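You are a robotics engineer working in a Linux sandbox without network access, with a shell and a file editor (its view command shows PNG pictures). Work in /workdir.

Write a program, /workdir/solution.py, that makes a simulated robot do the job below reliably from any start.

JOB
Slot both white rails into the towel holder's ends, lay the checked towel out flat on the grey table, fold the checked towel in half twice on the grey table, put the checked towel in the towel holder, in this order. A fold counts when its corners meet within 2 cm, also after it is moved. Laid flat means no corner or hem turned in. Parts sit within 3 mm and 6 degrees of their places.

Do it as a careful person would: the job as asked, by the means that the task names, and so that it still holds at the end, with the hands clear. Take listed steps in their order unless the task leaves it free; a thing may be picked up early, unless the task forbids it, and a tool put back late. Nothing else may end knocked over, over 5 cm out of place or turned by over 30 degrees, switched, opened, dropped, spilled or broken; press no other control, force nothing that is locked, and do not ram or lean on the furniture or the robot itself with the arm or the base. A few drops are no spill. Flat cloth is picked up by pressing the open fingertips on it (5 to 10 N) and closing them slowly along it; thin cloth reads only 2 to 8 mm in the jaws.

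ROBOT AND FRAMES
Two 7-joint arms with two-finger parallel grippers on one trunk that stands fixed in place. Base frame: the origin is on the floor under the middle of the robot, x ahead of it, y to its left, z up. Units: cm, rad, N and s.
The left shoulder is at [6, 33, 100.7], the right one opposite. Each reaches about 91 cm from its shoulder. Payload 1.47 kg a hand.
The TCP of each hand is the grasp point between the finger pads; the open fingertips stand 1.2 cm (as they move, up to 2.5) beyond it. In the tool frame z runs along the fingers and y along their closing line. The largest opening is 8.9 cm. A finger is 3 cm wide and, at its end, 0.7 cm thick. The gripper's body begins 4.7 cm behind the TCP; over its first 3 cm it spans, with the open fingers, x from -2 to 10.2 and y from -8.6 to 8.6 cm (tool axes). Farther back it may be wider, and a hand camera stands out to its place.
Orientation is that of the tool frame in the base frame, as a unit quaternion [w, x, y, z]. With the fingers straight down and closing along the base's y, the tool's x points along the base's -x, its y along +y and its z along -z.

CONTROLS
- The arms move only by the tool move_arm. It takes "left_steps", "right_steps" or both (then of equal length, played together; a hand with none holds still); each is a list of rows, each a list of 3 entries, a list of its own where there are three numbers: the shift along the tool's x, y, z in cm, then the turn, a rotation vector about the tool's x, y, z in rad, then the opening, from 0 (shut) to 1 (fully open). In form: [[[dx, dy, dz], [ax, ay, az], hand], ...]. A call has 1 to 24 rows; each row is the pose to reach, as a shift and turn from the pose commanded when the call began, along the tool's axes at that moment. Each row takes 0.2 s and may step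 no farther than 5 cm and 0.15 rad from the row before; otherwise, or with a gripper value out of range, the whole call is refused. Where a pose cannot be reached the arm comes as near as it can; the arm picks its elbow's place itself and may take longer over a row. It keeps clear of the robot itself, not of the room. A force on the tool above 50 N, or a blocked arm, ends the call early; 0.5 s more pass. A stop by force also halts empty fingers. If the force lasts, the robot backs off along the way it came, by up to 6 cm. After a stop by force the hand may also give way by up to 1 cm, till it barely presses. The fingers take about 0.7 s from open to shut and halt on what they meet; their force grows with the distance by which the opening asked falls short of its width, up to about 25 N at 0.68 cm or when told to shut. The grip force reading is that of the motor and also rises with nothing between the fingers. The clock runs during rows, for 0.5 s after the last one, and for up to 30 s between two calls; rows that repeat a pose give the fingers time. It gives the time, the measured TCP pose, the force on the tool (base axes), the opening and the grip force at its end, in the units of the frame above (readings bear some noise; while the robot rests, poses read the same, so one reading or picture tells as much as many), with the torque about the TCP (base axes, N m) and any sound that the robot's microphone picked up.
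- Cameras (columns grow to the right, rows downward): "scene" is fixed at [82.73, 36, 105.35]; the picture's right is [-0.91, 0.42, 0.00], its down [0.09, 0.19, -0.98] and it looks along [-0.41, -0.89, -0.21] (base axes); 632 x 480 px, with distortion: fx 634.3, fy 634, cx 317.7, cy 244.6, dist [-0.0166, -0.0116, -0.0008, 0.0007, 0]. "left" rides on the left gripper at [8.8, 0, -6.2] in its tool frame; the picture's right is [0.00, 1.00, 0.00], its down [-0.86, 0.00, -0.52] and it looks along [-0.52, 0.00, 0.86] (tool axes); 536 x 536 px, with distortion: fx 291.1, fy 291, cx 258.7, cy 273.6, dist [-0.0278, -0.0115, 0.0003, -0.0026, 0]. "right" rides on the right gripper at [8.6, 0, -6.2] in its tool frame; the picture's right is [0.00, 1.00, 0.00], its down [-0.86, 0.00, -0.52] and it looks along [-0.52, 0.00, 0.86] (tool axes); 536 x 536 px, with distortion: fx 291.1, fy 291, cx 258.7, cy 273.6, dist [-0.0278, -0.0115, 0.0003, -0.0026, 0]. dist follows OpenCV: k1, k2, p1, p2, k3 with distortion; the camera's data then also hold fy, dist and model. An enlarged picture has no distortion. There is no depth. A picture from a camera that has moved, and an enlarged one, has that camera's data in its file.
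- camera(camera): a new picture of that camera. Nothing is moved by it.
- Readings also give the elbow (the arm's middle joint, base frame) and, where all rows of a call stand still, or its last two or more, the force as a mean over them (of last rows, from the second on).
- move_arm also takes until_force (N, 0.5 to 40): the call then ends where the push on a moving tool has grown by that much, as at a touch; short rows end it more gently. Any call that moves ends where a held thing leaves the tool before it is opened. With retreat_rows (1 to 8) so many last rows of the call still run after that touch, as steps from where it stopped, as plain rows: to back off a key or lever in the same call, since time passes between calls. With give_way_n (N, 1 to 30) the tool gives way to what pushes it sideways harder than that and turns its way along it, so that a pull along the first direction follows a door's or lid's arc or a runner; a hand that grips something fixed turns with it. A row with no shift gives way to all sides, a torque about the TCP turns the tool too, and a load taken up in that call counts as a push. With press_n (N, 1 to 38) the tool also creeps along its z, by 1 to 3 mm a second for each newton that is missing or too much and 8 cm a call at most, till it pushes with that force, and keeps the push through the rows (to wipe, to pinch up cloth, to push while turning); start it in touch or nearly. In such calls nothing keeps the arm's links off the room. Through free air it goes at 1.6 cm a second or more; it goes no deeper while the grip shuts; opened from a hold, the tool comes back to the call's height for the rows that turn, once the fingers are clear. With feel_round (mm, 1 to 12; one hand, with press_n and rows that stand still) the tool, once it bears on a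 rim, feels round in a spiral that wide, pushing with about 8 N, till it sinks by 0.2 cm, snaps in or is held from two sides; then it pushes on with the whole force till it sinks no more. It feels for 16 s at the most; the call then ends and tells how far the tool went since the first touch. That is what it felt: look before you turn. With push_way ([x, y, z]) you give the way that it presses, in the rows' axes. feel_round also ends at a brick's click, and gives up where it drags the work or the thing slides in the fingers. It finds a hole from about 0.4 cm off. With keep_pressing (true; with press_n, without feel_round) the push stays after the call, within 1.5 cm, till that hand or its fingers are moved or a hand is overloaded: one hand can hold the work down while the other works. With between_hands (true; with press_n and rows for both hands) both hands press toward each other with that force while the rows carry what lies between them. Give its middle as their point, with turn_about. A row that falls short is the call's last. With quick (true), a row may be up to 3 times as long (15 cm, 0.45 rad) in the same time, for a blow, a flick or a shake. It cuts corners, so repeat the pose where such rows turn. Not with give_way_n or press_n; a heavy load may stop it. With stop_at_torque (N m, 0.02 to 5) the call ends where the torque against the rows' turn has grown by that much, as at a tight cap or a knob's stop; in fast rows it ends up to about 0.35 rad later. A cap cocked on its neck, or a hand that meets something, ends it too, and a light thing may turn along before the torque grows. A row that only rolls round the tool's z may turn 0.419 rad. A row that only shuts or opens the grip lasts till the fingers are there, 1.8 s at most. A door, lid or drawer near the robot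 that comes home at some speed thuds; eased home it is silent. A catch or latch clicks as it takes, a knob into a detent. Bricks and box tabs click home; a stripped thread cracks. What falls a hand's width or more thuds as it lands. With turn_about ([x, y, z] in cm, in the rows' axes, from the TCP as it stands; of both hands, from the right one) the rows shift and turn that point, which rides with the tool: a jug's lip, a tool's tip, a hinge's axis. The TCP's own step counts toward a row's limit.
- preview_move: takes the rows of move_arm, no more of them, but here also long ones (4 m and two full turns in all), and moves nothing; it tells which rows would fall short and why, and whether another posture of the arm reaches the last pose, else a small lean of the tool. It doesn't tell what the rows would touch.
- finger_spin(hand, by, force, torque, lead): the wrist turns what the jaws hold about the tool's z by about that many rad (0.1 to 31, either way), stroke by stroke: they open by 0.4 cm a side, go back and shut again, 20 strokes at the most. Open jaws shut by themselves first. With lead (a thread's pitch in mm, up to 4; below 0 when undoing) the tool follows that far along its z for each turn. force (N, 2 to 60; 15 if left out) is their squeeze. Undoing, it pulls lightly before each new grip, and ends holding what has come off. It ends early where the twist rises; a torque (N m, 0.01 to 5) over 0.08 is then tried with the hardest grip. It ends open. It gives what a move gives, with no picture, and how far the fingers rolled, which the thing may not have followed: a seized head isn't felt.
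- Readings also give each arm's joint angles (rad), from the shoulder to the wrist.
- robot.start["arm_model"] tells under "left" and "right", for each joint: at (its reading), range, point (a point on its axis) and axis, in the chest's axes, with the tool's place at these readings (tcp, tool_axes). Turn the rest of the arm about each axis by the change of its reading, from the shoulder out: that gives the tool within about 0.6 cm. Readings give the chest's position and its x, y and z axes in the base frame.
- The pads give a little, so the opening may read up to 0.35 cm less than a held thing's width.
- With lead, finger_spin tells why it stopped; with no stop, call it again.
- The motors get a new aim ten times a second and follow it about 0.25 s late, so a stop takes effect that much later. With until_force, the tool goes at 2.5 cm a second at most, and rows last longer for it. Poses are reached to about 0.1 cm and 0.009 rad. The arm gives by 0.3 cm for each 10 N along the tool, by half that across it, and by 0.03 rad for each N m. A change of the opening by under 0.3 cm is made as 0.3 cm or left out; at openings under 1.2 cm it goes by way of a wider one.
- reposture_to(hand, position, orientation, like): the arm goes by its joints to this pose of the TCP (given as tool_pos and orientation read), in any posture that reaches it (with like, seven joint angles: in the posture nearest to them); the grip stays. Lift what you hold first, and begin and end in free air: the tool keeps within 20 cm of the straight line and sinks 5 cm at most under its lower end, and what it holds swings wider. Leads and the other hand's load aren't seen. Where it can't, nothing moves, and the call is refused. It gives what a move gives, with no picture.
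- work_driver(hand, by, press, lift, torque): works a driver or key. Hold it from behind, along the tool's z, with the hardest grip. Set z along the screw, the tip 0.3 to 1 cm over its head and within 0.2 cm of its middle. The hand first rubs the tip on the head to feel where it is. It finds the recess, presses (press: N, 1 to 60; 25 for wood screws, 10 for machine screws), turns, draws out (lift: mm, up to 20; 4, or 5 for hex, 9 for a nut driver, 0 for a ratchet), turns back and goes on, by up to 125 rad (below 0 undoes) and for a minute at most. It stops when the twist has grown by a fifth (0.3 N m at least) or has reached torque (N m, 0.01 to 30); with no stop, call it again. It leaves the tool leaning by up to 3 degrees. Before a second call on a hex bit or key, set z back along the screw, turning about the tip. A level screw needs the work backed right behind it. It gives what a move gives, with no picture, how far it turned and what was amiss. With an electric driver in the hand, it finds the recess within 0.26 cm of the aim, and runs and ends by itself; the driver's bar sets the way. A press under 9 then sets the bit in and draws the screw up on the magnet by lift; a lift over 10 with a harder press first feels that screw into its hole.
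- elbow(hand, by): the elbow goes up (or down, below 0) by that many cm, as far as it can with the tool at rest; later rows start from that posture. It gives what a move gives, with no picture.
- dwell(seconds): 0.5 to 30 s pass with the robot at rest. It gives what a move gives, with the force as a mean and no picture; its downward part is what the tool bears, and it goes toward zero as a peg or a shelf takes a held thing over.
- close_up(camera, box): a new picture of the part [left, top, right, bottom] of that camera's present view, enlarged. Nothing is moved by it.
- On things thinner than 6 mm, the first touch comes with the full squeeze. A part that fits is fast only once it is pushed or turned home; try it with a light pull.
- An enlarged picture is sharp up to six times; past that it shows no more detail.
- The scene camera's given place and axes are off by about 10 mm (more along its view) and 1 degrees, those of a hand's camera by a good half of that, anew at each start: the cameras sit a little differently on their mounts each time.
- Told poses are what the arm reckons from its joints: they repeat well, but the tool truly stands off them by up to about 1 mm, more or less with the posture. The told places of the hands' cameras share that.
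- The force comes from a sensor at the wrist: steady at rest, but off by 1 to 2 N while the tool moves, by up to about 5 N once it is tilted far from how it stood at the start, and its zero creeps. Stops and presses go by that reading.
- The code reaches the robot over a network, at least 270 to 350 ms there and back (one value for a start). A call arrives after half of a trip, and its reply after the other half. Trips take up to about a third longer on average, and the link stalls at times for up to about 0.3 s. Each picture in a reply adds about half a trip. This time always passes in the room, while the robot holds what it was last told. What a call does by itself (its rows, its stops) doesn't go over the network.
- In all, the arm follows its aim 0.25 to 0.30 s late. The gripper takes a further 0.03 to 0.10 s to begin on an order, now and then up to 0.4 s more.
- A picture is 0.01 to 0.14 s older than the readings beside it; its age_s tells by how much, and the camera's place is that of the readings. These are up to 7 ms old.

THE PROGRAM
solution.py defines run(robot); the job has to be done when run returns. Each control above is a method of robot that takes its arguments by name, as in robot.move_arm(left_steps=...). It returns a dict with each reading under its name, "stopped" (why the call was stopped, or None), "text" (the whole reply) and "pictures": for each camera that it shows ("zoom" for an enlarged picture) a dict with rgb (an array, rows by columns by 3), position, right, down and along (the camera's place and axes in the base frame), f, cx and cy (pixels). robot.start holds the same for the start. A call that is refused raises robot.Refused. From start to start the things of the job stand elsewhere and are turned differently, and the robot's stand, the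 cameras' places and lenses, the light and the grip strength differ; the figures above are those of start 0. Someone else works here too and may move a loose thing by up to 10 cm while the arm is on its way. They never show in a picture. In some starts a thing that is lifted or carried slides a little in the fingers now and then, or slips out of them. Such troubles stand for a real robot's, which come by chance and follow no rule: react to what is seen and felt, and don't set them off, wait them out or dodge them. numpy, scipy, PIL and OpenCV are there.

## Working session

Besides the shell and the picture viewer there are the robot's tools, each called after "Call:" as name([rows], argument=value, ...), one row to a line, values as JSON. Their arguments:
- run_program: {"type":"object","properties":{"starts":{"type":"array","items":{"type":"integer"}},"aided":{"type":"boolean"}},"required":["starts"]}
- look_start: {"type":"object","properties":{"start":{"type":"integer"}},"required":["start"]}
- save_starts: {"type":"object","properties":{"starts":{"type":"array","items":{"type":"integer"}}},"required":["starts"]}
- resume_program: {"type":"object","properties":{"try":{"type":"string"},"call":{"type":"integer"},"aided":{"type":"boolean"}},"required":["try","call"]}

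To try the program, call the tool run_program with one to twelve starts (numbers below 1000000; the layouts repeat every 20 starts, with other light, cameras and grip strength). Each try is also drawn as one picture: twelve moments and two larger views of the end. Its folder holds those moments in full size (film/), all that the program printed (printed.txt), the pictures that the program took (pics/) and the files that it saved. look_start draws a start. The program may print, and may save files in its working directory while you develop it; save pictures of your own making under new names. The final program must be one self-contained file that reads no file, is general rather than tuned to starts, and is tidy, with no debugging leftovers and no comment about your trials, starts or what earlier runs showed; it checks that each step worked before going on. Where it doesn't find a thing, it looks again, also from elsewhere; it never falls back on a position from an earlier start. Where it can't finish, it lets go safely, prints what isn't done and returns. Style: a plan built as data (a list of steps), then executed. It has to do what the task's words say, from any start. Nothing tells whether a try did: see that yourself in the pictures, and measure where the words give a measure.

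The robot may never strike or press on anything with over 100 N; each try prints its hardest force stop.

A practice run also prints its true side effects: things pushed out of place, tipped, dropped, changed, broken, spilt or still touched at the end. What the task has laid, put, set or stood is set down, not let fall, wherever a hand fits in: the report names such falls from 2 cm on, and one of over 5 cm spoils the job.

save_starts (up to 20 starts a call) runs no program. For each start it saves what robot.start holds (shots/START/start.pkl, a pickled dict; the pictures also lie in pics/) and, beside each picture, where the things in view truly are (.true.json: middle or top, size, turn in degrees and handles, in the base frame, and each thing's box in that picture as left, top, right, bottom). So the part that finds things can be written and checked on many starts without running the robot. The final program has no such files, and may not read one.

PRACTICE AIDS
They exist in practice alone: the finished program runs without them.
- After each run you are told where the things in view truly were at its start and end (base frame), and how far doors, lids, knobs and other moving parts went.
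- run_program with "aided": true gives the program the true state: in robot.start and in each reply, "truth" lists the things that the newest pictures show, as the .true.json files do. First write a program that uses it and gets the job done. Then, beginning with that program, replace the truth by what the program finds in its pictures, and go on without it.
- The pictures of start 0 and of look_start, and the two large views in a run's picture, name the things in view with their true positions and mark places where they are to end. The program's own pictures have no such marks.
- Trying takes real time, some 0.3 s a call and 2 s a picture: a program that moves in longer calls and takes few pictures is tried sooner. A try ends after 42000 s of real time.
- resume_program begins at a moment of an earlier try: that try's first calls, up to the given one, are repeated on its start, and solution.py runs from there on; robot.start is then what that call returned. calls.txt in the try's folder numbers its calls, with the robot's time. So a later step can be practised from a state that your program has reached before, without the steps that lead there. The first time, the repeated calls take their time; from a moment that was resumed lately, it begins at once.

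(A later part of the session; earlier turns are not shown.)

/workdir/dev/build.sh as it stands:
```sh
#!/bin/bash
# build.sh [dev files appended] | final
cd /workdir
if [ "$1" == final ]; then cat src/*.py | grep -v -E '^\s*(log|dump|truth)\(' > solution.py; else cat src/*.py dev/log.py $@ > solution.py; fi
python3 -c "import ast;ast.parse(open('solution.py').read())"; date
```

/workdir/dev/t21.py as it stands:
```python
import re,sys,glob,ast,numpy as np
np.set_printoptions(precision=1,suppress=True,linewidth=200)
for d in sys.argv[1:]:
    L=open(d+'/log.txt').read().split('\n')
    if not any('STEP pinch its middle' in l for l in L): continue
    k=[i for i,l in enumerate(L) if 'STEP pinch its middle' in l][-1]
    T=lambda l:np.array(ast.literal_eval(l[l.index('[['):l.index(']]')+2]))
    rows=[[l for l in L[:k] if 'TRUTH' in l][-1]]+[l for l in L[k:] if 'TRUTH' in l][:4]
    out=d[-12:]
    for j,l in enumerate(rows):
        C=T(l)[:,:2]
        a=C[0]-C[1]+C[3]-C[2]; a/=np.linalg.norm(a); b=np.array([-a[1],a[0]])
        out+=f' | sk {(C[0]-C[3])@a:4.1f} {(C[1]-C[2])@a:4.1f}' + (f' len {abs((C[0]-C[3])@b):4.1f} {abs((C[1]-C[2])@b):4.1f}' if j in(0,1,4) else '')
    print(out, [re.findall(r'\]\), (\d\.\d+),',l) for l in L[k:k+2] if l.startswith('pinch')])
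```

```bash
cd /workdir && bash dev/build.sh dev/which.py dev/h8.py && python3 dev/undef.py; tail -20 solution.py; nproc
```

```text
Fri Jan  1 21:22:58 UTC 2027
undefined set()
unused {'restore'}
unknown attrs set()
        C = np.array(t[0]['own_corners'])
        log('   TRUTH', (C - [*C.mean(0)[:2], 74]).round(1).tolist(), C.mean(0)[:2], t[0]['lies_open'], t[0]['top_z'], 'pairs', np.array([np.linalg.norm(C[i] - C[j]) for i, j in ((0, 3), (1, 2), (0, 1), (3, 2), (0, 2), (1, 3))]).round(1))
        return C
LAYOUTS = {0: [51.0, -52.3], 1: [42.1, -55.4], 2: [44.4, -49.7], 3: [49.5, -47.7], 4: [43.1, -46.6], 5: [48.4, -42.4], 6: [47.6, -45.7], 7: [59.2, -48.1], 8: [55.4, -29.6], 9: [41.6, -49.0], 10: [56.8, -55.3], 11: [55.1, -57.5], 12: [48.4, -33.4], 13: [47.0, -60.3], 14: [48.7, -38.6], 15: [56.2, -51.6], 16: [44.7, -53.3], 17: [52.0, -41.1], 18: [50.9, -49.9], 19: [47.1, -39.7]}
def layout(robot):
    h = [t for t in robot.start['truth'] if t['name'] == 'towel holder' and 'centre' in t][0]['centre'][:2]
    return min(LAYOUTS, key=lambda k: math.dist(LAYOUTS[k], h))
_begin = begin
def begin(step):
    if _ARMS[0].readings['t'] > 600 and ('hang' in step.name or 'rail' in step.name): raise SystemError('time')
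    _begin(step)
def run(robot):
    k = layout(robot)
    TRY.update(yaw={2: 0.03, 4: -0.03, 15: 0.03, 18: -0.03}.get(k, 0.0), gap=(4.8, 4.4)[k in (3, 8, 7, 12, 4, 15)], brush=(7.0, 3.5)[k in (6, 8, 1, 12, 2, 4)])
    log('VARIANT', k, TRY)
    arms = Arms(robot)
    plan = make_plan(arms)
    plan = [replace(s, tries=1) if 'fold' in s.name or 'new middle' in s.name or 'in the holder' in s.name else s for s in plan]
    try: print([s.name for s in execute(plan)])
    except SystemError: print('time cap')
2
```

Call:
run_program(starts=[153,143,146,148,141,147,142,152,157,144,155,158], aided=true)

```text
start 153: the program ran to its end; ended at 322 s after 148 calls; force stops 0; side effects: none; picture: runs/053_start153/film.png
truly, at the start (base frame, cm): towel holder middle [47.0, -60.3, 76.5], turned 171.0 degrees; white rail middle [50.6, -60.9, 76.9], turned -99.0 degrees; white rail middle [43.5, -59.7, 76.9], turned -99.0 degrees; checked towel middle [46.0, -25.1, 76.3], its own corners [[36.2, -26.8, 74.1], [42.9, -34.6, 74.9], [59.2, -16.7, 74.1], [40.2, -28.6, 78.7]], 18% lying open; grey table top [58.5, -38.0, 74.0], turned 90.0 degrees; towel holder top [47.0, -60.3, 74.8], turned 171.0 degrees; laundry tub middle [54.3, 8.7, 78.2], turned -79.0 degrees
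truly, at the end (base frame, cm): towel holder middle [47.0, -60.3, 76.5], turned 171.0 degrees; white rail middle [49.6, -44.9, 76.9], turned -9.0 degrees; white rail middle [44.4, -75.6, 76.9], turned -10.0 degrees; checked towel middle [37.1, -33.6, 76.6], its own corners [[36.9, -28.3, 74.1], [39.6, -30.3, 75.2], [38.0, -30.5, 80.9], [45.6, -31.0, 74.5]], 14% lying open; grey table top [58.5, -38.0, 74.0], turned 90.0 degrees; towel holder top [47.0, -60.3, 74.8], turned 171.0 degrees
Could not slot the second rail: stopped in row 8 (right hand): the held thing left the tool; the commanded pose is now the measured one.
Could not slot the second rail: right hand out of reach, approached as far as the arm can: row 6 (row 6: joint 1 at its end (1 is at the shoulder); short by 0.3 cm and 0.0 rad).
Could not hang the towel by a corner: left hand out of reach, approached as far as the arm can: row 18 (row 18: the arm would meet the other arm; short by 1.0 cm and 0.017 rad).
Could not hang the towel by a corner: left hand out of reach, approached as far as the arm can: row 1 (row 1: the arm would meet the other arm; short by 4.4 cm and 0.052 rad).
Could not hang the towel by a corner: left hand out of reach, approached as far as the arm can: row 1 (row 1: the arm would meet the other arm; short by 4.4 cm and 0.052 rad).
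Could not hang the towel by a corner: left hand out of reach, approached as far as the arm can: row 1 (row 1: the arm would meet the other arm; short by 4.4 cm and 0.052 rad).
Could not hang the towel by a corner: left hand out of reach, approached as far as the arm can: row 1 (row 1: the arm would meet the other arm; short by 4.3 cm and 0.052 rad).
Could not hang the towel by a corner: left hand out of reach, approached as far as the arm can: row 1 (row 1: the arm would meet the other arm; short by 4.4 cm and 0.052 rad).
Could not hang the towel by a corner: left hand out of reach, approached as far as the arm can: row 1 (row 1: the arm would meet the other arm; short by 4.4 cm and 0.052 rad).
Could not hang the towel by a corner: left hand out of reach, approached as far as the arm can: row 1 (row 1: the arm would meet the other arm; short by 4.2 cm and 0.052 rad).
['hang the towel by a corner', 'stretch its diagonal', 'lay it down by a hem', 'lay the towel flat', 'pinch its middle', 'fold it in half', 'see that the first fold meets', 'pinch its new middle', 'fold it in half again', 'look at the holder again', 'see that the second fold meets', 'take up the folded towel', 'lay it in the holder', 'see that it lies folded in the holder', 'take the hands clear']

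start 143: the program ran to its end; ended at 626 s after 212 calls; force stops 0; side effects: none; picture: runs/053_start143/film.png
truly, at the start (base frame, cm): towel holder middle [49.5, -47.7, 76.5], turned 12.0 degrees; white rail middle [46.0, -48.4, 76.9], turned 102.0 degrees; white rail middle [53.0, -46.9, 76.9], turned 102.0 degrees; checked towel middle [46.0, -10.1, 76.3], its own corners [[36.2, -11.8, 74.1], [42.9, -19.6, 74.9], [59.2, -1.7, 74.1], [40.2, -13.6, 78.7]], 18% lying open; grey table top [58.5, -23.0, 74.0], turned 90.0 degrees; towel holder top [49.5, -47.7, 74.8], turned 12.0 degrees; laundry tub middle [49.3, 24.9, 78.2], turned -104.0 degrees
truly, at the end (base frame, cm): towel holder middle [49.5, -47.5, 76.5], turned 12.0 degrees; white rail middle [52.7, -62.8, 76.9], turned -168.0 degrees; white rail middle [46.2, -32.3, 76.9], turned -168.0 degrees; checked towel middle [62.1, -6.6, 75.7], its own corners [[51.1, -10.9, 74.2], [53.5, -4.6, 74.3], [55.7, -7.1, 74.3], [71.9, -11.8, 75.1]], 22% lying open; grey table top [58.5, -23.0, 74.0], turned 90.0 degrees; towel holder top [49.5, -47.5, 74.8], turned 12.0 degrees; laundry tub middle [49.3, 24.9, 78.2], turned -104.0 degrees
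Could not lay the towel flat: stopped in row 3 (left hand): the held thing left the tool; the commanded pose is now the measured one.
Could not hang the towel by a corner: the towel does not hang to its full length.
Could not hang the towel by a corner: the towel is not in sight.
Could not hang the towel by a corner: the towel does not hang to its full length.
Could not hang the towel by a corner: the towel does not hang to its full length.
time cap

start 146: the program ran to its end; ended at 422 s after 176 calls; force stops 0; side effects: none; picture: runs/053_start146/film.png
truly, at the start (base frame, cm): towel holder middle [47.7, -45.7, 76.5], turned 161.0 degrees; white rail middle [51.1, -46.8, 76.9], turned -109.0 degrees; white rail middle [44.3, -44.5, 76.9], turned -109.0 degrees; checked towel middle [46.0, -10.1, 76.3], its own corners [[36.2, -11.8, 74.1], [42.9, -19.6, 74.9], [59.2, -1.7, 74.1], [40.2, -13.6, 78.7]], 18% lying open; grey table top [58.5, -23.0, 74.0], turned 90.0 degrees; towel holder top [47.7, -45.7, 74.8], turned 161.0 degrees; laundry tub middle [58.3, 28.5, 78.2], turned -64.0 degrees
truly, at the end (base frame, cm): towel holder middle [47.7, -45.7, 76.5], turned 161.0 degrees; white rail middle [42.6, -60.4, 76.9], turned 161.0 degrees; white rail middle [52.7, -31.0, 76.9], turned 161.0 degrees; checked towel middle [49.8, -14.3, 75.2], its own corners [[57.6, 1.6, 74.5], [56.8, 0.9, 74.1], [49.2, -13.3, 74.1], [56.4, -26.4, 74.3]], 31% lying open; grey table top [58.5, -23.0, 74.0], turned 90.0 degrees; towel holder top [47.7, -45.7, 74.8], turned 161.0 degrees; laundry tub middle [58.3, 28.5, 78.2], turned -64.0 degrees
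Could not see that the second fold meets: the towel's corners do not meet.
['see that the second fold meets', 'take up the folded towel', 'lay it in the holder', 'see that it lies folded in the holder', 'take the hands clear']

start 148: the program ran to its end; ended at 765 s after 302 calls; force stops 0; side effects: none; picture: runs/053_start148/film.png
truly, at the start (base frame, cm): towel holder middle [55.4, -29.6, 76.5], turned -128.0 degrees; white rail middle [57.6, -26.7, 76.9], turned -38.0 degrees; white rail middle [53.2, -32.5, 76.9], turned -38.0 degrees; checked towel middle [61.0, -0.2, 76.3], its own corners [[51.2, -1.8, 74.1], [57.9, -9.6, 74.9], [74.2, 8.3, 74.1], [55.2, -3.6, 78.7]], 18% lying open; grey table top [73.5, -13.0, 74.0], turned 90.0 degrees; towel holder top [55.4, -29.6, 74.8], turned -128.0 degrees
truly, at the end (base frame, cm): towel holder middle [55.4, -29.5, 76.5], turned -128.0 degrees; white rail middle [43.1, -19.9, 76.9], turned 52.0 degrees; white rail middle [67.7, -39.0, 76.9], turned 52.0 degrees; checked towel middle [54.9, 3.8, 75.1], its own corners [[66.1, 8.2, 74.4], [54.5, -4.5, 74.1], [62.7, 18.4, 74.1], [62.7, 18.1, 74.7]], 32% lying open; grey table top [73.5, -13.0, 74.0], turned 90.0 degrees; towel holder top [55.4, -29.5, 74.8], turned -128.0 degrees
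Could not lay it down by a hem: no corner lies beside the held one.
Could not see that the second fold meets: the towel's corners do not meet.
['see that the second fold meets', 'take up the folded towel', 'lay it in the holder', 'see that it lies folded in the holder', 'take the hands clear']

start 141: the program ran to its end; ended at 577 s after 224 calls; force stops 0; side effects: none; picture: runs/053_start141/film.png
truly, at the start (base frame, cm): towel holder middle [42.1, -55.4, 76.5], turned 78.0 degrees; white rail middle [41.4, -58.9, 76.9], turned 168.0 degrees; white rail middle [42.8, -51.9, 76.9], turned 168.0 degrees; checked towel middle [46.0, -20.1, 76.3], its own corners [[36.2, -21.8, 74.1], [42.9, -29.6, 74.9], [59.2, -11.7, 74.1], [40.2, -23.6, 78.7]], 18% lying open; grey table top [58.5, -33.0, 74.0], turned 90.0 degrees; towel holder top [42.1, -55.4, 74.8], turned 78.0 degrees; laundry tub middle [48.2, 17.5, 78.2], turned -79.0 degrees
truly, at the end (base frame, cm): towel holder middle [42.0, -55.4, 76.5], turned 78.0 degrees; white rail middle [26.8, -52.2, 76.9], turned 78.0 degrees; white rail middle [57.2, -58.6, 76.9], turned 78.0 degrees; checked towel middle [43.7, -54.9, 75.3], its own corners [[53.6, -65.3, 75.1], [53.1, -64.4, 75.0], [53.4, -63.5, 74.9], [54.2, -63.7, 75.9]], 26% lying open; grey table top [58.5, -33.0, 74.0], turned 90.0 degrees; towel holder top [42.0, -55.4, 74.8], turned 78.0 degrees; laundry tub middle [48.2, 17.5, 78.2], turned -79.0 degrees
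Could not lay it down by a hem: no corner lies beside the held one.
Could not see that it lies folded in the holder: the towel's corners do not meet.
['see that it lies folded in the holder', 'take the hands clear']

start 147: the program ran to its end; ended at 945 s after 315 calls; force stops 0; side effects: none; picture: runs/053_start147/film.png
truly, at the start (base frame, cm): towel holder middle [59.2, -48.1, 76.5], turned -143.0 degrees; white rail middle [62.0, -45.9, 76.9], turned -53.0 degrees; white rail middle [56.3, -50.3, 76.9], turned -53.0 degrees; checked towel middle [61.0, -10.2, 76.3], its own corners [[51.2, -11.8, 74.1], [57.9, -19.6, 74.9], [74.2, -1.7, 74.1], [55.2, -13.6, 78.7]], 18% lying open; grey table top [73.5, -23.0, 74.0], turned 90.0 degrees; towel holder top [59.2, -48.1, 74.8], turned -143.0 degrees
truly, at the end (base frame, cm): towel holder middle [59.0, -43.1, 76.5], turned -141.0 degrees; white rail middle [49.3, -31.0, 76.9], turned 39.0 degrees; white rail middle [68.8, -55.2, 76.9], turned 39.0 degrees; checked towel middle [50.5, 1.0, 75.0], its own corners [[55.8, 0.5, 74.9], [46.4, 5.0, 76.2], [65.7, 2.2, 74.3], [71.4, -6.2, 75.3]], 37% lying open; grey table top [73.5, -23.0, 74.0], turned 90.0 degrees; towel holder top [59.0, -43.1, 74.8], turned -141.0 degrees
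Could not lay the towel flat: stopped in row 3 (right hand): the held thing left the tool; the commanded pose is now the measured one.
Could not hang the towel by a corner: the towel does not hang to its full length.
Could not lay the towel flat: the towel's far end does not lie open.
time cap

start 142: the program ran to its end; ended at 693 s after 271 calls; force stops 0; side effects: none; picture: runs/053_start142/film.png
truly, at the start (base frame, cm): towel holder middle [44.4, -49.7, 76.5], turned 161.0 degrees; white rail middle [47.8, -50.8, 76.9], turned -109.0 degrees; white rail middle [40.9, -48.6, 76.9], turned -109.0 degrees; checked towel middle [51.0, -15.1, 76.3], its own corners [[41.2, -16.8, 74.1], [47.9, -24.6, 74.9], [64.2, -6.7, 74.1], [45.2, -18.6, 78.7]], 18% lying open; grey table top [63.5, -28.0, 74.0], turned 90.0 degrees; towel holder top [44.4, -49.7, 74.8], turned 161.0 degrees; laundry tub middle [73.4, 18.7, 78.2], turned -100.0 degrees
truly, at the end (base frame, cm): towel holder middle [44.4, -49.7, 76.5], turned 162.0 degrees; white rail middle [49.3, -35.0, 76.9], turned -18.0 degrees; white rail middle [39.5, -64.4, 76.9], turned -19.0 degrees; checked towel middle [43.9, -48.0, 75.3], its own corners [[55.4, -39.2, 75.3], [54.3, -39.0, 75.4], [52.5, -41.8, 75.0], [53.3, -38.2, 75.8]], 27% lying open; grey table top [63.5, -28.0, 74.0], turned 90.0 degrees; towel holder top [44.4, -49.7, 74.8], turned 162.0 degrees
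Could not lay the towel flat: the towel's far end does not lie open.
[]

start 152: the program ran to its end; ended at 602 s after 227 calls; force stops 0; side effects: none; picture: runs/053_start152/film.png
truly, at the start (base frame, cm): towel holder middle [48.4, -33.4, 76.5], turned 101.0 degrees; white rail middle [49.1, -36.9, 76.9], turned -169.0 degrees; white rail middle [47.8, -29.9, 76.9], turned -169.0 degrees; checked towel middle [56.0, -0.2, 76.3], its own corners [[46.2, -1.8, 74.1], [52.9, -9.6, 74.9], [69.2, 8.3, 74.1], [50.2, -3.6, 78.7]], 18% lying open; grey table top [68.5, -13.0, 74.0], turned 90.0 degrees; towel holder top [48.4, -33.4, 74.8], turned 101.0 degrees; laundry tub middle [67.7, 39.4, 78.2], turned -114.0 degrees
truly, at the end (base frame, cm): towel holder middle [48.3, -33.4, 76.5], turned 101.0 degrees; white rail middle [33.1, -36.3, 76.9], turned 101.0 degrees; white rail middle [63.6, -30.5, 76.9], turned 101.0 degrees; checked towel middle [55.7, 1.3, 74.2], its own corners [[32.4, -15.9, 74.1], [33.4, 16.3, 76.1], [79.1, 17.5, 74.1], [79.4, -13.7, 74.1]], 97% lying open; grey table top [68.5, -13.0, 74.0], turned 90.0 degrees; towel holder top [48.3, -33.4, 74.8], turned 101.0 degrees
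Could not lay the towel flat: the towel does not come to lie flat.
time cap

start 157: the program ran to its end; ended at 850 s after 308 calls; force stops 1, the hardest at 50 N; side effects: none; picture: runs/053_start157/film.png
truly, at the start (base frame, cm): towel holder middle [52.0, -41.1, 76.5], turned 90.0 degrees; white rail middle [52.0, -44.7, 76.9], turned -180.0 degrees; white rail middle [51.9, -37.5, 76.9], turned -180.0 degrees; checked towel middle [46.0, -5.2, 76.3], its own corners [[36.2, -6.8, 74.1], [42.9, -14.6, 74.9], [59.2, 3.3, 74.1], [40.2, -8.6, 78.7]], 18% lying open; grey table top [58.5, -18.0, 74.0], turned 90.0 degrees; towel holder top [52.0, -41.1, 74.8], turned 90.0 degrees; laundry tub middle [52.3, 28.8, 78.2], turned -66.0 degrees
truly, at the end (base frame, cm): towel holder middle [52.0, -41.1, 76.5], turned 90.0 degrees; white rail middle [36.5, -41.2, 76.9], turned 90.0 degrees; white rail middle [67.6, -41.1, 76.9], turned 90.0 degrees; checked towel middle [37.4, -7.8, 75.9], its own corners [[42.5, -19.9, 74.1], [46.5, -23.7, 74.1], [34.5, 2.2, 74.1], [44.7, 11.6, 76.1]], 22% lying open; grey table top [58.5, -18.0, 74.0], turned 90.0 degrees; towel holder top [52.0, -41.1, 74.8], turned 90.0 degrees; laundry tub middle [52.2, 29.7, 78.2], turned -68.0 degrees
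Could not stretch its diagonal: the towel's corner cannot be pinched.
Could not hang the towel by a corner: the towel does not hang to its full length.
Could not hang the towel by a corner: the towel does not hang to its full length.
Could not lay the towel flat: stopped in row 8 (left hand): the force on the tool passed its limit at 50 N (the readings are from after the stop); the commanded pose is now the measured one.
time cap

start 144: the program ran to its end; ended at 532 s after 208 calls; force stops 0; side effects: none; picture: runs/053_start144/film.png
truly, at the start (base frame, cm): towel holder middle [43.1, -46.6, 76.5], turned 74.0 degrees; white rail middle [42.1, -50.1, 76.9], turned 164.0 degrees; white rail middle [44.1, -43.2, 76.9], turned 164.0 degrees; checked towel middle [46.0, -5.2, 76.3], its own corners [[36.2, -6.8, 74.1], [42.9, -14.6, 74.9], [59.2, 3.3, 74.1], [40.2, -8.6, 78.7]], 18% lying open; grey table top [58.5, -18.0, 74.0], turned 90.0 degrees; towel holder top [43.1, -46.6, 74.8], turned 74.0 degrees
truly, at the end (base frame, cm): towel holder middle [43.2, -46.7, 76.5], turned 74.0 degrees; white rail middle [28.3, -42.4, 76.9], turned 74.0 degrees; white rail middle [58.1, -51.0, 76.9], turned 74.0 degrees; checked towel middle [51.6, -4.4, 75.0], its own corners [[60.0, 9.4, 74.2], [57.3, 8.1, 74.4], [54.1, -10.7, 74.1], [64.3, -11.9, 74.1]], 31% lying open; grey table top [58.5, -18.0, 74.0], turned 90.0 degrees; towel holder top [43.2, -46.7, 74.8], turned 74.0 degrees
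Could not see that the second fold meets: the towel's corners do not meet.
['see that the second fold meets', 'take up the folded towel', 'lay it in the holder', 'see that it lies folded in the holder', 'take the hands clear']

start 155: the program ran to its end; ended at 603 s after 224 calls; force stops 0; side effects: none; picture: runs/053_start155/film.png
truly, at the start (base frame, cm): towel holder middle [56.2, -51.6, 76.5], turned -74.0 degrees; white rail middle [55.2, -48.2, 76.9], turned 16.0 degrees; white rail middle [57.2, -55.1, 76.9], turned 16.0 degrees; checked towel middle [51.0, -10.2, 76.3], its own corners [[41.2, -11.8, 74.1], [47.9, -19.6, 74.9], [64.2, -1.7, 74.1], [45.2, -13.6, 78.7]], 18% lying open; grey table top [63.5, -23.0, 74.0], turned 90.0 degrees; towel holder top [56.2, -51.6, 74.8], turned -74.0 degrees; laundry tub middle [68.4, 27.6, 78.2], turned -117.0 degrees
truly, at the end (base frame, cm): towel holder middle [56.2, -51.6, 76.5], turned -74.0 degrees; white rail middle [71.1, -47.2, 76.9], turned -74.0 degrees; white rail middle [41.4, -56.0, 76.9], turned -74.0 degrees; checked towel middle [41.0, -8.0, 75.4], its own corners [[40.1, -3.8, 74.1], [59.1, -7.3, 74.1], [42.5, -25.7, 74.1], [38.9, 0.3, 75.0]], 31% lying open; grey table top [63.5, -23.0, 74.0], turned 90.0 degrees; towel holder top [56.2, -51.6, 74.8], turned -74.0 degrees
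Could not lay the towel flat: the towel does not come to lie flat.
Could not lay the towel flat: the towel's far end does not lie open.
time cap

start 158: the program ran to its end; ended at 472 s after 190 calls; force stops 0; side effects: none; picture: runs/053_start158/film.png
truly, at the start (base frame, cm): towel holder middle [50.9, -49.9, 76.5], turned 121.0 degrees; white rail middle [52.7, -53.0, 76.9], turned -149.0 degrees; white rail middle [49.0, -46.9, 76.9], turned -149.0 degrees; checked towel middle [51.0, -10.2, 76.3], its own corners [[41.2, -11.8, 74.1], [47.9, -19.6, 74.9], [64.2, -1.7, 74.1], [45.2, -13.6, 78.7]], 18% lying open; grey table top [63.5, -23.0, 74.0], turned 90.0 degrees; towel holder top [50.9, -49.9, 74.8], turned 121.0 degrees
truly, at the end (base frame, cm): towel holder middle [50.9, -50.0, 76.5], turned 121.0 degrees; white rail middle [37.5, -57.9, 76.9], turned 121.0 degrees; white rail middle [64.2, -42.0, 76.9], turned 121.0 degrees; checked towel middle [51.6, -49.8, 75.3], its own corners [[65.2, -53.1, 75.5], [65.3, -48.9, 75.0], [65.1, -52.2, 74.9], [65.1, -52.6, 75.1]], 27% lying open; grey table top [63.5, -23.0, 74.0], turned 90.0 degrees
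[]
```

```bash
cd /workdir
cat dev/show.sh; cat dev/log.py; for s in 141 142 158; do echo "=== $s"; bash dev/show.sh 053_start$s "  moved|^cloth|^spot" | awk '/pinch its middle/{p=1} p' | cut -c1-260; done
```

```text
#!/bin/bash
# show.sh rundir [exclude-regex]
grep -v -E "spotted|guess|${2:-zzzz}" /workdir/runs/$1/log.txt | sed 's/array//g; s/[][()]//g; s/,//g' | tr -s ' ' | cut -c1-200


import pickle
LOG = open('log.txt', 'w')
np.set_printoptions(precision=2, suppress=True, linewidth=250, legacy='1.25')
def _r(a): return round(a, 2) if isinstance(a, float) else [_r(b) for b in a] if isinstance(a, (list, tuple)) else a
def log(*a):
    if a and a[0] is not None: print(*map(_r, a), file=LOG, flush=True)
_N = [0]
_KINDS = (View, Body, Spot, Table, Chart, Corner)
def _plain(o):
    if isinstance(o, (list, tuple)): return [_plain(b) for b in o]
    if isinstance(o, _KINDS): return dict({k: _plain(v) for k, v in o.__dict__.items()}, _class=type(o).__name__)
    return o
def _unplain(o):
    if isinstance(o, list): return [_unplain(b) for b in o]
    if isinstance(o, dict) and '_class' in o:
        x = object.__new__(globals()[o['_class']]); x.__dict__.update({k: _unplain(v) for k, v in o.items() if k != '_class'}); return x
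    return o
def dump(name, o):
    _N[0] += 1; pickle.dump(_plain(o), open(f'dump_{_N[0]:02d}_{name}.pkl', 'wb'))
_ARMS = []
_STATE = ['mount', 'holder', 'held', 'filled', 'table', 'lane', 'where', 'tail', 'strung_out', 'trail', 'landing', 'crease', 'half', 'flap', 'turn', 'way']
def keep(*things): _ARMS[:] = things
def begin(step):
    t = _ARMS[0].readings['t']
    log('STEP', step.name, t)
    pickle.dump([{k: _plain(v) for k, v in x.__dict__.items() if k in _STATE} for x in _ARMS[1:]], open(f'state_{t:06.1f}.pkl', 'wb'))
def restore(state):
    for x, d in zip(_ARMS[1:], state): x.__dict__.update({k: _unplain(v) for k, v in d.items()})
def truth(cam='right'):
    r = _ARMS[0].call('camera', camera=cam) if cam == 'scene' else _ARMS[0].readings
    t = [t for t in r.get('truth', []) if t['name'] == 'checked towel']
    if t:
        C = np.array(t[0]['own_corners'])
        log('   TRUTH', (C - [*C.mean(0)[:2], 74]).round(1).tolist(), C.mean(0)[:2], t[0]['lies_open'], t[0]['top_z'], 'pairs', np.array([np.linalg.norm(C[i] - C[j]) for i, j in ((0, 3), (1, 2), (0, 1), (3, 2), (0, 2), (1, 3))]).round(1))
        return C
=== 141
STEP pinch its middle 417.4
crease 48.82 -17.69 -0.16 skew 12.9 0.0
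pinch 'left' 49.07 -3.29 74.17 0.31 6.7 0.01 -0. 'right' 49.02 -32.24 74.11 0.24 7.0 0.01 -0. 
 TRUTH -21.7 -17.2 0.1 -21.5 16.3 0.5 21.8 16.9 0.1 21.4 -16.1 0.7 49.2 -17.62 0.91 75.9 pairs 43.1 43.3 33.5 33. 55.3 53.8
STEP fold it in half 433.9
landing 49. -16.41 28.0
 TRUTH -1.2 -16.8 4.1 -0.4 15.9 3.9 1.0 16.7 3.6 0.8 -15.9 4.0 48.55 -17.83 0.07 101.5 pairs 2.2 1.6 32.7 32.6 33.6 31.8
 TRUTH 7.1 -15.2 4.5 -8.4 13.5 4.5 -7.2 15.2 4.2 8.3 -13.6 4.4 66.15 -7.42 0.07 102.0 pairs 2. 2.1 32.6 32.7 33.6 31.8
STEP see that the first fold meets 455.5
folded 34.08 23.98 33.29 23.64 1.03 34.18 24.22 66.81 -26.7 51.24 3.62 30.1 -7.7 45.61 -37.15
 TRUTH 7.5 -15.4 0.2 -7.7 14.4 0.1 -7.6 15.3 0.3 7.7 -14.2 0.9 58.47 -11.57 0.52 75.7 pairs 1.4 0.9 33.5 33.2 34.2 32.5
STEP pinch its new middle 464.3
crease 48.44 -16.98 -62.79 skew 4.62 0.0
pinch 'right' 39.7 -21.49 74.18 0.41 5.6 0.01 0. 
pinch 'left' 57.58 -12.55 74.36 0.65 6.9 0. -0.01
 TRUTH 6.6 -13.6 0.2 -6.8 12.6 0.1 -6.5 13.2 0.3 6.6 -12.2 0.8 57.88 -11.9 0.44 79.5 pairs 1.5 0.7 29.4 28.6 29.8 28.2
STEP fold it in half again 491.2
landing 50. -16.41 4.0
 TRUTH -0.4 -0.4 3.4 -0.5 -0.3 3.5 -0.1 0.6 3.9 0.8 0.0 5.6 58.05 -11.82 0.06 95.3 pairs 2.5 1.1 0.2 2. 1.2 2.5
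 TRUTH 0.0 -0.5 4.3 -0.1 -0.5 4.4 -0.9 0.3 5.0 1.0 0.7 6.5 64.55 -3.8 0.06 95.7 pairs 2.7 1.3 0.2 2.5 1.5 2.7
STEP look at the holder again 513.0
 end -1 1.0 0.7777906 0.4277755 0.91 -0.01 -0.07 0. 0.03
 end 1 1.0 0.60703546 0.4277755 0.9 0. -0.04 0. 0.05
inspect 0.75 42.03 -55.44 74. -1 1 
STEP see that the second fold meets 520.2
folded 23.76 18.79 23.61 16.75 1.05 24.38 18.75 58.05 -27.27 56.69 -3.55 37.99 -5.41 41.36 -28.78
 TRUTH 1.5 -0.3 0.7 1.0 -0.7 0.4 -0.8 0.0 0.1 -1.9 0.9 1.1 55.15 -4.12 0.28 76.9 pairs 3.6 2. 0.7 1.7 2.4 3.4
STEP take up the folded towel 530.0
stow ways 3.24 1.57 -0.21 4.84 1.57 2.94 22.97 -1.57 -0.21 21.85 -1.57 2.94
scoop 49.46 -24.02 74.26 0.77
 TRUTH 1.5 -0.3 0.7 1.0 -0.7 0.4 -0.8 0.0 0.1 -1.9 0.9 1.1 55.15 -3.93 0.25 78.6 pairs 3.6 2. 0.7 1.7 2.4 3.4
STEP lay it in the holder 542.2
 TRUTH 0.9 0.5 8.2 0.5 0.1 8.5 -0.6 -1.5 7.8 -0.9 1.0 8.1 53.98 -5.38 0.06 106.3 pairs 1.9 2.1 0.6 2.5 2.5 1.7
 TRUTH 0.3 -1.0 8.5 -0.0 -0.3 8.8 -1.3 1.0 8.2 1.1 0.3 8.5 55.52 -64.9 0.06 106.7 pairs 1.5 1.9 0.8 2.5 2.6 1.3
 TRUTH 0.0 -1.1 1.1 -0.5 -0.2 1.0 -0.2 0.7 0.9 0.6 0.5 1.9 53.58 -64.22 0.25 79.5 pairs 1.9 1. 1. 1.3 1.8 1.6
stow force -0.1 0.3 -0.3
STEP see that it lies folded in the holder 566.6
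folded 23.88 18.18 24.74 17.93 0.91 26.82 18.96 56.07 -47.59 32.5 -43.75 30.77 -61.85 55.24 -65.5 
 TRUTH 0.0 -1.1 1.1 -0.5 -0.2 1.0 -0.2 0.7 0.9 0.6 0.5 1.9 53.58 -64.22 0.26 77.5 pairs 1.9 1. 1. 1.3 1.8 1.6
TROUBLE Trouble"the towel's corners do not meet"
=== 142
STEP pinch its middle 538.2
crease 53.02 -11.94 -8.68 skew 21.67 30.0
pinch 'left' 55.52 2.25 74.12 0.25 6.7 0. -0. 'right' 50.95 -26.42 74.12 0.32 6.8 0. -0.
 TRUTH -24.4 -13.2 0.6 -18.1 18.3 2.3 23.9 13.8 0.1 18.7 -19.0 0.2 53.53 -12.22 0.91 76.3 pairs 43.5 42.3 32.2 33.2 55.3 52.4
STEP fold it in half 555.9
landing 49. -7.72 56.0
 TRUTH -3.1 -15.9 3.8 1.3 15.1 4.2 3.4 16.6 3.7 -1.5 -15.7 3.9 51.72 -11.97 0.07 101.5 pairs 1.6 2.6 31.3 32.7 33.1 30.9
 TRUTH 13.1 -10.0 4.6 -13.1 7.7 4.7 -13.6 10.5 4.2 13.5 -8.3 4.6 59.78 7.17 0.08 102.3 pairs 1.7 2.9 31.6 33. 33.7 31. 
STEP see that the first fold meets 577.7
folded 33.86 23.33 33.33 23.64 0.56 34.13 23.96 69.21 -8.08 41.19 10.94 28.36 -8.54 55.76 -27.52
 TRUTH 13.9 -8.9 0.2 -13.3 7.1 0.1 -14.0 10.3 0.6 13.5 -8.4 0.9 55.12 0.63 0.51 75.7 pairs 0.9 3.3 31.6 33.3 33.9 31. 
STEP pinch its new middle 585.9
crease 48.63 -8.3 -34.03 skew -7.25 0.0
pinch 'right' 43.15 -16.44 74.15 0.5 5.7 0.01 0. 
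pinch 'left' 54.36 -0.17 74.39 0.68 7.0 0. 0.
 TRUTH 12.3 -8.0 0.1 -11.8 6.1 0.1 -12.4 9.3 0.7 11.9 -7.4 0.8 55. -0.1 0.44 79.4 pairs 1. 3.3 27.9 29.5 30.2 27.3
STEP fold it in half again 617.4
landing 49. -10.72 -4.0
 TRUTH 0.1 0.1 3.7 -0.1 -0.3 5.0 -1.0 0.7 4.1 0.8 -0.4 4.5 54.65 1.22 0.06 95.1 pairs 1.2 1.6 1.4 2.1 1.3 1. 
 TRUTH 0.1 0.0 4.1 0.2 -0.4 5.4 -1.2 0.2 4.7 0.9 0.2 5.1 64.8 -0.25 0.06 95.3 pairs 1.3 1.6 1.4 2.1 1.4 0.9
STEP look at the holder again 635.8
 end 1 0.79 0.56647396 0.47434622 0.88 0. -0.01 0. 0.1
 end -1 1.0 0.70876336 0.47434622 0.9 -0.02 -0.05 0. 0.01
inspect 0.69 44.47 -49.74 74. 1 -1 
STEP see that the second fold meets 639.6
folded 22.65 16.77 23.71 17.38 0.34 23.75 17.54 40.04 1.35 39.14 -21.29 55.83 -23.04 57.41 0.62
 TRUTH 0.8 0.0 0.9 0.6 -0.5 0.6 -1.1 0.2 0.1 -0.2 0.1 1.2 56.62 0.55 0.26 75.6 pairs 1. 1.9 0.6 1.4 2.1 1.2
STEP take up the folded towel 649.5
stow ways 0.49 1.57 1.25 25.72 1.57 4.39 24.51 -1.57 1.25 14.23 -1.57 4.39
scoop 47.85 -18.11 74.28 0.86
 TRUTH 0.8 0.1 0.9 0.6 -0.4 0.6 -1.1 0.2 0.1 -0.3 0.1 1.2 56.6 1.25 0.24 77.2 pairs 1.1 1.9 0.6 1.4 2.1 1.2
STEP lay it in the holder 660.8
 TRUTH 1.3 -0.1 7.8 -0.0 0.3 8.0 -1.0 -1.4 7.1 -0.2 1.2 7.9 54.62 -0.7 0.06 104.7 pairs 2. 2.2 1.4 2.8 2.7 0.9
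 TRUTH 1.1 -0.5 8.0 0.0 0.4 8.2 -1.2 -1.0 7.3 0.0 1.2 8.1 54.97 -36.85 0.06 105.1 pairs 2.1 2.1 1.4 2.7 2.5 0.9
 TRUTH 1.5 0.3 1.3 0.4 0.5 1.4 -1.4 -2.2 1.0 -0.6 1.3 1.8 53.88 -39.55 0.25 78.5 pairs 2.4 3.4 1.1 3.8 3.9 1.3
stow force -0.8 0.5 0.2
STEP see that it lies folded in the holder 681.9
folded 23.46 17.25 25.16 18.36 1.1 25.49 18.66 37.56 -34.38 32.76 -57.35 49.46 -61.69 55.68 -37.31
 TRUTH 1.5 0.3 1.3 0.4 0.5 1.4 -1.4 -2.2 1.0 -0.6 1.3 1.8 53.88 -39.55 0.27 77.2 pairs 2.4 3.4 1.1 3.8 3.9 1.3
STEP take the hands clear 686.0
=== 158
STEP pinch its middle 320.6
crease 54.08 -6.98 -4.58 skew -19.52 -30.0
pinch 'left' 55.47 7.29 74.15 0.25 6.3 0.01 -0.01 'right' 53.19 -21.3 74.11 0.37 6.9 0.01 -0. 
 TRUTH 20.4 -18.5 0.2 22.8 14.5 0.1 -20.2 18.8 0.2 -22.8 -14.7 0.1 54.45 -7.17 0.92 76.3 pairs 43.4 43.2 33.1 33.6 55.1 54.1
STEP fold it in half 339.3
landing 51. -11.82 32.0
 TRUTH -1.2 -16.4 3.9 1.9 15.7 3.8 1.1 16.7 3.8 -1.8 -15.9 3.8 53.8 -7.18 0.06 101.6 pairs 0.8 1.3 32.2 32.7 33.2 31.8
 TRUTH 10.5 -13.3 4.6 -8.3 13.5 4.4 -9.8 13.9 4.4 7.7 -14.2 4.2 68.05 -1.52 0.08 102.1 pairs 3.1 1.6 32.8 33.1 34. 32. 
STEP see that the first fold meets 359.9
folded 33.5 23.52 33.31 23.72 0.58 34.0 24.02 69.28 -20.26 51.28 7.99 31.42 -4.61 49.15 -32.8 
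 TRUTH 9.1 -14.2 0.5 -8.7 13.9 0.2 -9.2 14.2 0.1 8.6 -14.0 0.2 60.15 -6.42 0.52 75.4 pairs 0.6 0.6 33.3 33.3 33.8 32.8
STEP pinch its new middle 367.7
crease 50.28 -12.42 -57.85 skew 3.13 0.0
pinch 'right' 41.94 -17.76 74.19 0.53 5.9 0. 0.
pinch 'left' 58.95 -7.17 74.28 0.53 5.7 0. -0.01
 TRUTH 8.1 -12.8 0.3 -7.5 12.6 0.2 -8.1 13.0 0.1 7.6 -12.9 0.1 59.62 -7.03 0.44 79.4 pairs 0.5 0.7 29.8 30.3 30.5 29.6
STEP fold it in half again 394.6
landing 49. -5.82 -12.0
 TRUTH 0.5 -0.5 4.0 -0.4 0.6 4.1 -0.1 0.0 3.5 0.0 -0.2 3.6 60. -6.83 0.06 95.1 pairs 0.7 0.9 1.4 0.2 0.9 1. 
 TRUTH 0.5 0.1 4.4 -0.8 0.1 4.7 0.0 -0.1 4.0 0.2 -0.1 4.1 66.75 2.3 0.05 95.1 pairs 0.5 1.2 1.4 0.2 0.7 1.3
STEP look at the holder again 413.8
 end 1 1.0 0.55137205 0.39498764 0.9 -0.03 -0.02 0. 0.15
 end -1 1.0 0.6275625 0.39498764 0.83 -0. -0.04 0. 0.07
inspect 0.77 50.79 -49.82 74. 1 -1 
STEP see that the second fold meets 418.4
folded 23.37 16.83 23.19 16.63 0.45 24.16 17.09 42.29 7.79 37.56 -15.1 54.04 -18.52 58.53 4.23
 TRUTH 0.5 0.0 0.5 -1.4 0.4 0.1 0.3 -0.2 0.1 0.6 -0.2 0.3 58.2 4.3 0.26 75.8 pairs 0.3 1.8 2. 0.4 0.5 2.1
STEP take up the folded towel 428.1
stow ways 0.83 1.57 0.54 19.22 1.57 3.68 13.33 -1.57 0.54 8.0 -1.57 3.68
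scoop 46.68 -12.79 74.39 0.78
 TRUTH 0.5 0.0 0.5 -1.4 0.4 0.1 0.3 -0.2 0.1 0.5 -0.3 0.3 58.27 3.97 0.22 78.0 pairs 0.4 1.8 2. 0.3 0.5 2. 
STEP lay it in the holder 439.7
 TRUTH 2.0 2.1 11.1 -2.7 -1.9 7.8 0.2 -0.2 9.8 0.4 0.2 10.0 58.38 4.35 0.06 105.2 pairs 2.7 3.9 7. 0.5 3.2 4.3
 TRUTH 2.6 0.6 11.2 -2.9 0.8 7.9 -0.2 -0.7 9.9 0.3 -0.7 10.2 73.05 -45.6 0.05 105.2 pairs 2.8 3.7 6.4 0.6 3.3 4.2
 TRUTH 0.0 -1.4 1.5 0.1 2.8 1.0 -0.1 -0.5 0.9 -0.1 -0.9 1.1 65.17 -51.7 0.24 79.5 pairs 0.6 3.3 4.2 0.4 1.1 3.7
stow force 0.4 -0.4 0.3
STEP see that it lies folded in the holder 462.1
folded 23.5 17.15 23.69 17.72 1.57 24.8 18.3 57.64 -36.42 36.99 -47.65 45.35 -62.63 66.42 -51.82
 TRUTH 0.0 -1.4 1.5 0.1 2.8 1.0 -0.1 -0.5 0.9 -0.1 -0.9 1.1 65.17 -51.7 0.27 77.0 pairs 0.6 3.3 4.2 0.4 1.1 3.7
STEP take the hands clear 465.3
```

```bash
cd /workdir && for s in 146 148 144; do echo "=== $s"; bash dev/show.sh 053_start$s "  moved|^cloth|^spot" | awk '/pinch its middle/{p=1} p' | cut -c1-260; done; python3 dev/t21.py runs/053_*
```

```text
=== 146
STEP pinch its middle 308.9
crease 59.15 -8.3 -12.95 skew -21.86 0.0
pinch 'left' 62.55 5.64 74.14 0.23 6.3 0.01 0. 'right' 56.16 -22.3 74.15 0.23 7.1 0.01 -0. 
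 TRUTH 17.5 -21.4 0.4 24.7 10.9 0.1 -17.4 21.6 0.1 -24.7 -11.0 0.1 59.42 -8.07 0.92 76.6 pairs 43.5 43.4 33.1 33.4 55.4 54. 
STEP fold it in half 324.3
landing 45. -5.94 4.0
 TRUTH -3.6 -16.2 3.9 4.5 15.2 3.7 3.5 16.5 3.7 -4.4 -15.4 3.8 58.7 -8.05 0.07 101.4 pairs 1.1 1.6 32.3 32.9 33.4 31.9
 TRUTH 1.3 -16.6 4.2 -0.4 15.8 4.2 -1.5 16.8 4.3 0.5 -16.0 4.1 63.75 -4.45 0.07 101.9 pairs 1. 1.6 32.3 33. 33.5 31.8
STEP see that the first fold meets 346.3
folded 33.64 23.54 33.14 23.81 0.55 33.81 24.11 57.3 -21.79 54.58 11.74 31.13 9.66 33.54 -23.39
 TRUTH 1.4 -16.9 0.7 -1.2 16.3 0.2 -1.4 16.9 0.1 1.2 -16.3 0.2 55.6 -4.8 0.51 75.1 pairs 0.8 0.6 33.3 33.3 33.9 32.7
STEP pinch its new middle 353.7
crease 44.14 -5.94 -85.54 skew -0.85 0.0
pinch 'right' 34.3 -6.58 74.19 0.4 8.0 0.01 0.01
pinch 'left' 54.24 -5.29 74.24 0.23 7.0 0. -0.01
 TRUTH 1.8 -15.0 0.4 -1.0 14.4 0.1 -2.1 16.2 0.1 1.1 -15.6 0.1 54.15 -5.05 0.45 79.8 pairs 0.9 2. 29.6 31.9 31.4 30.1
STEP fold it in half again 379.1
landing 49. -8.94 -8.0
 TRUTH 6.4 1.8 4.1 5.8 2.1 4.2 -2.8 4.8 0.1 -9.5 -8.5 0.2 48.07 -7.65 0.13 95.1 pairs 19.3 9.9 0.7 14.9 10.5 19. 
 TRUTH 5.9 10.1 4.7 5.2 9.3 4.9 -9.7 -3.6 0.1 -1.6 -15.7 0.1 61.45 -10.07 0.15 95.2 pairs 27.3 20.3 1.1 14.6 21.3 26.3
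STEP look at the holder again 399.4
 end 1 0.95 0.47772548 0.3724826 0.97 -0.01 -0.08 0. 0.22
 end -1 1.0 0.58130884 0.3724826 0.9 -0.03 -0.04 0. 0.11
inspect 0.75 47.69 -45.94 74. 1 -1 
STEP see that the second fold meets 403.2
folded 23.12 20.4 31.1 16.64 2.41 31.23 20.7 41.41 2.84 38.43 -20.09 56.2 -30.1 57.94 0.95
 TRUTH 2.6 10.9 0.5 1.8 10.2 0.1 -5.8 -4.0 0.1 1.4 -17.1 0.3 55. -9.3 0.31 79.0 pairs 28. 16.1 1.1 14.9 17.1 27.3
TROUBLE Trouble"the towel's corners do not meet"
=== 148
STEP pinch its middle 652.2
crease 60.17 3.79 -10.06 skew 10.69 0.0
pinch 'left' 62.83 18.04 74.14 0.52 5.9 0.01 -0. 'right' 57.83 -10.52 74.14 0.24 6.9 0.01 -0. 
 TRUTH -24.3 -12.8 0.1 -18.4 19.8 0.8 24.2 12.6 0.2 18.4 -19.6 0.3 60.55 3.55 0.9 75.8 pairs 43.1 43.2 33.2 32.8 54.8 53.9
STEP fold it in half 669.3
landing 52. 11.5 12.0
 TRUTH -2.3 -16.3 3.3 0.4 15.2 4.1 3.6 16.6 3.8 -1.5 -15.4 3.5 59.35 3.65 0.08 101.3 pairs 1.2 3.5 31.7 32.4 33.4 30.8
 TRUTH 4.3 -15.8 4.1 -5.9 14.4 4.4 -3.1 16.5 4.2 4.6 -15.0 4.6 71.17 15.15 0.08 101.8 pairs 1. 3.6 31.9 32.5 33.2 31.2
STEP see that the first fold meets 691.8
folded 33.66 23.65 33.34 23.55 0.63 33.83 24.25 66.24 -2.69 59.27 30.24 36.15 25.23 43.16 -7.37
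 TRUTH 3.8 -16.2 0.1 -4.4 14.6 0.1 -3.1 17.0 0.3 3.9 -15.5 0.4 62.35 13.27 0.51 75.2 pairs 0.8 2.7 31.9 33.2 33.9 31.2
STEP pinch its new middle 698.8
crease 51.21 11.35 -78.15 skew 3.48 0.0
pinch 'right' 41.63 9.53 74.18 0.24 7.1 0.01 0. 
pinch 'left' 61.16 13.46 74.23 0.24 6.2 0. 0.01
 TRUTH 3.1 -15.7 0.2 -4.2 14.0 0.1 -2.4 15.3 0.1 3.4 -13.7 0.4 61.15 12.85 0.46 79.4 pairs 2. 2.4 30.5 29.6 31.5 28.7
STEP fold it in half again 721.2
landing 54. 8.5 -8.0
 TRUTH 0.1 -7.1 0.8 -12.4 4.8 0.1 6.8 1.5 4.5 5.4 0.8 4.4 55.08 12.9 0.15 95.0 pairs 10.2 20. 17.3 1.6 11.5 18.7
 TRUTH -1.3 0.4 0.1 -8.5 -14.9 0.1 4.5 7.4 4.7 5.4 7.1 5.3 67.53 9.2 0.17 95.4 pairs 10.8 26.2 16.9 1.1 10.2 26.5
STEP look at the holder again 741.4
 end -1 1.0 0.7588963 0.43379152 0.84 0.03 -0.02 0. -0.0
 end 1 1.0 0.63896984 0.43379152 0.86 -0.02 -0.05 0. -0.12
inspect 0.72 55.22 -29.51 74. -1 1 
STEP see that the second fold meets 744.4
folded 23.57 19.52 27.65 21.25 4.67 30.08 22.69 46.51 21.82 42.98 -1.48 59.39 -12.04 66.52 14.67
 TRUTH 4.6 -1.9 0.4 -7.0 -14.6 0.1 1.2 8.3 0.1 1.2 8.0 0.7 61.5 10.05 0.32 80.4 pairs 10.5 24.3 17.2 0.7 10.8 24. 
TROUBLE Trouble"the towel's corners do not meet"
=== 144
STEP pinch its middle 414.9
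crease 51.72 -3.87 7.63 skew -7.12 -30.0
pinch 'left' 50.01 10.52 74.13 0.35 6.9 0. 0. 'right' 53.88 -18.27 74.2 0.53 7.2 0.01 0. 
 TRUTH 23.9 -13.2 0.2 18.2 17.8 0.1 -23.5 14.4 0.1 -18.6 -18.8 0.6 51.8 -4.05 0.92 75.8 pairs 42.9 41.8 31.5 33.6 54.9 51.9
STEP fold it in half 431.1
landing 49. -8.9 44.0
 TRUTH 3.1 -16.2 3.9 -2.1 15.4 4.8 -2.6 16.8 3.9 1.7 -16.0 4.0 51.03 -3.65 0.07 101.6 pairs 1.4 1.8 32. 33.1 33.6 31.5
 TRUTH 11.8 -11.5 4.6 -10.5 11.2 5.3 -12.0 12.4 4.3 10.6 -12.0 4.5 62.48 4.12 0.08 102.0 pairs 1.3 2.2 31.8 33.3 33.7 31.4
STEP see that the first fold meets 452.5
folded 33.48 23.38 33.18 23.68 0.55 33.92 23.99 68.51 -13.28 45.05 10.6 28.18 -5.58 51.21 -29.46
 TRUTH 11.7 -11.9 0.3 -11.1 11.4 0.2 -11.8 12.4 0.1 11.2 -11.9 0.1 56.55 -1.5 0.51 75.6 pairs 0.4 1.2 32.6 33.5 33.7 32.3
STEP pinch its new middle 460.4
crease 48.24 -9.43 -46.56 skew 13.8 0.0
pinch 'right' 41.21 -16.15 74.23 0.55 6.7 0.01 0.01
pinch 'left' 55.63 -2.7 74.26 0.24 7.9 0. -0.01
 TRUTH 10.4 -10.6 0.3 -9.9 10.3 0.3 -10.5 11.3 0.1 10.2 -11.1 0.1 56.35 -2.12 0.45 79.3 pairs 0.6 1.2 29.1 30.5 30.3 29.4
STEP fold it in half again 487.8
landing 51. -0.9 -8.0
 TRUTH 5.0 4.8 3.9 3.8 3.9 4.8 -7.8 0.4 0.1 -1.1 -9.2 0.1 51.78 -6.83 0.1 94.9 pairs 15.7 13. 1.7 11.7 14.1 14.8
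 TRUTH 2.5 10.6 4.3 2.0 8.7 5.1 -8.5 -8.7 0.1 4.0 -10.5 0.1 66.95 -2.08 0.11 94.9 pairs 21.6 20.9 2.1 12.5 22.6 19.9
STEP look at the holder again 508.0
 end -1 1.0 0.8231 0.46783087 0.84 0.04 -0.11 0. -0.19
 end 1 1.0 0.67443126 0.46783087 0.84 -0.08 -0.06 0. 0.06
inspect 0.75 43.14 -46.91 74. -1 1 
STEP see that the second fold meets 515.0
folded 24.02 23.72 25.92 15.4 2.92 26.95 24.0 43.64 11.43 39.6 -12.25 62.92 -16.55 58.86 9.05
 TRUTH 1.1 10.7 0.2 -1.6 9.4 0.4 -4.8 -9.4 0.1 5.4 -10.6 0.1 58.92 -1.27 0.31 78.5 pairs 21.7 19.1 3. 10.3 20.9 21.2
TROUBLE Trouble"the towel's corners do not meet"
053_start141 | sk  1.6 -0.3 len 46.7 47.0 | sk  1.5  1.0 len 43.1 43.3 | sk  0.9  0.8 | sk  0.8  0.9 | sk  1.0  0.8 len  0.7  0.5 []
053_start142 | sk  2.6  2.3 len 47.2 45.5 | sk  1.9  3.0 len 43.4 42.1 | sk  0.4  1.8 | sk  0.6  2.0 | sk  0.6  2.3 len  0.2  2.3 []
053_start144 | sk  0.4  3.9 len 46.5 45.5 | sk  1.4  3.4 len 42.8 41.7 | sk  0.4  1.5 | sk  0.5  1.9 | sk  0.3  1.2 len  0.4  0.2 []
053_start146 | sk -0.3  1.7 len 46.5 46.9 | sk  0.9  1.3 len 43.5 43.4 | sk  0.6  1.0 | sk  0.6  1.1 | sk  0.6  0.6 len  0.2  0.2 []
053_start148 | sk  1.7 -0.5 len 46.8 46.5 | sk  0.9  0.5 len 43.2 43.2 | sk  1.0  1.8 | sk  0.7  1.2 | sk  0.7  2.0 len  0.3  1.8 []
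053_start158 | sk -0.2  1.7 len 47.0 46.9 | sk  0.6  1.1 len 43.4 43.2 | sk  0.4  0.9 | sk  0.8  1.2 | sk  0.4  0.5 len  0.3  0.3 []
```

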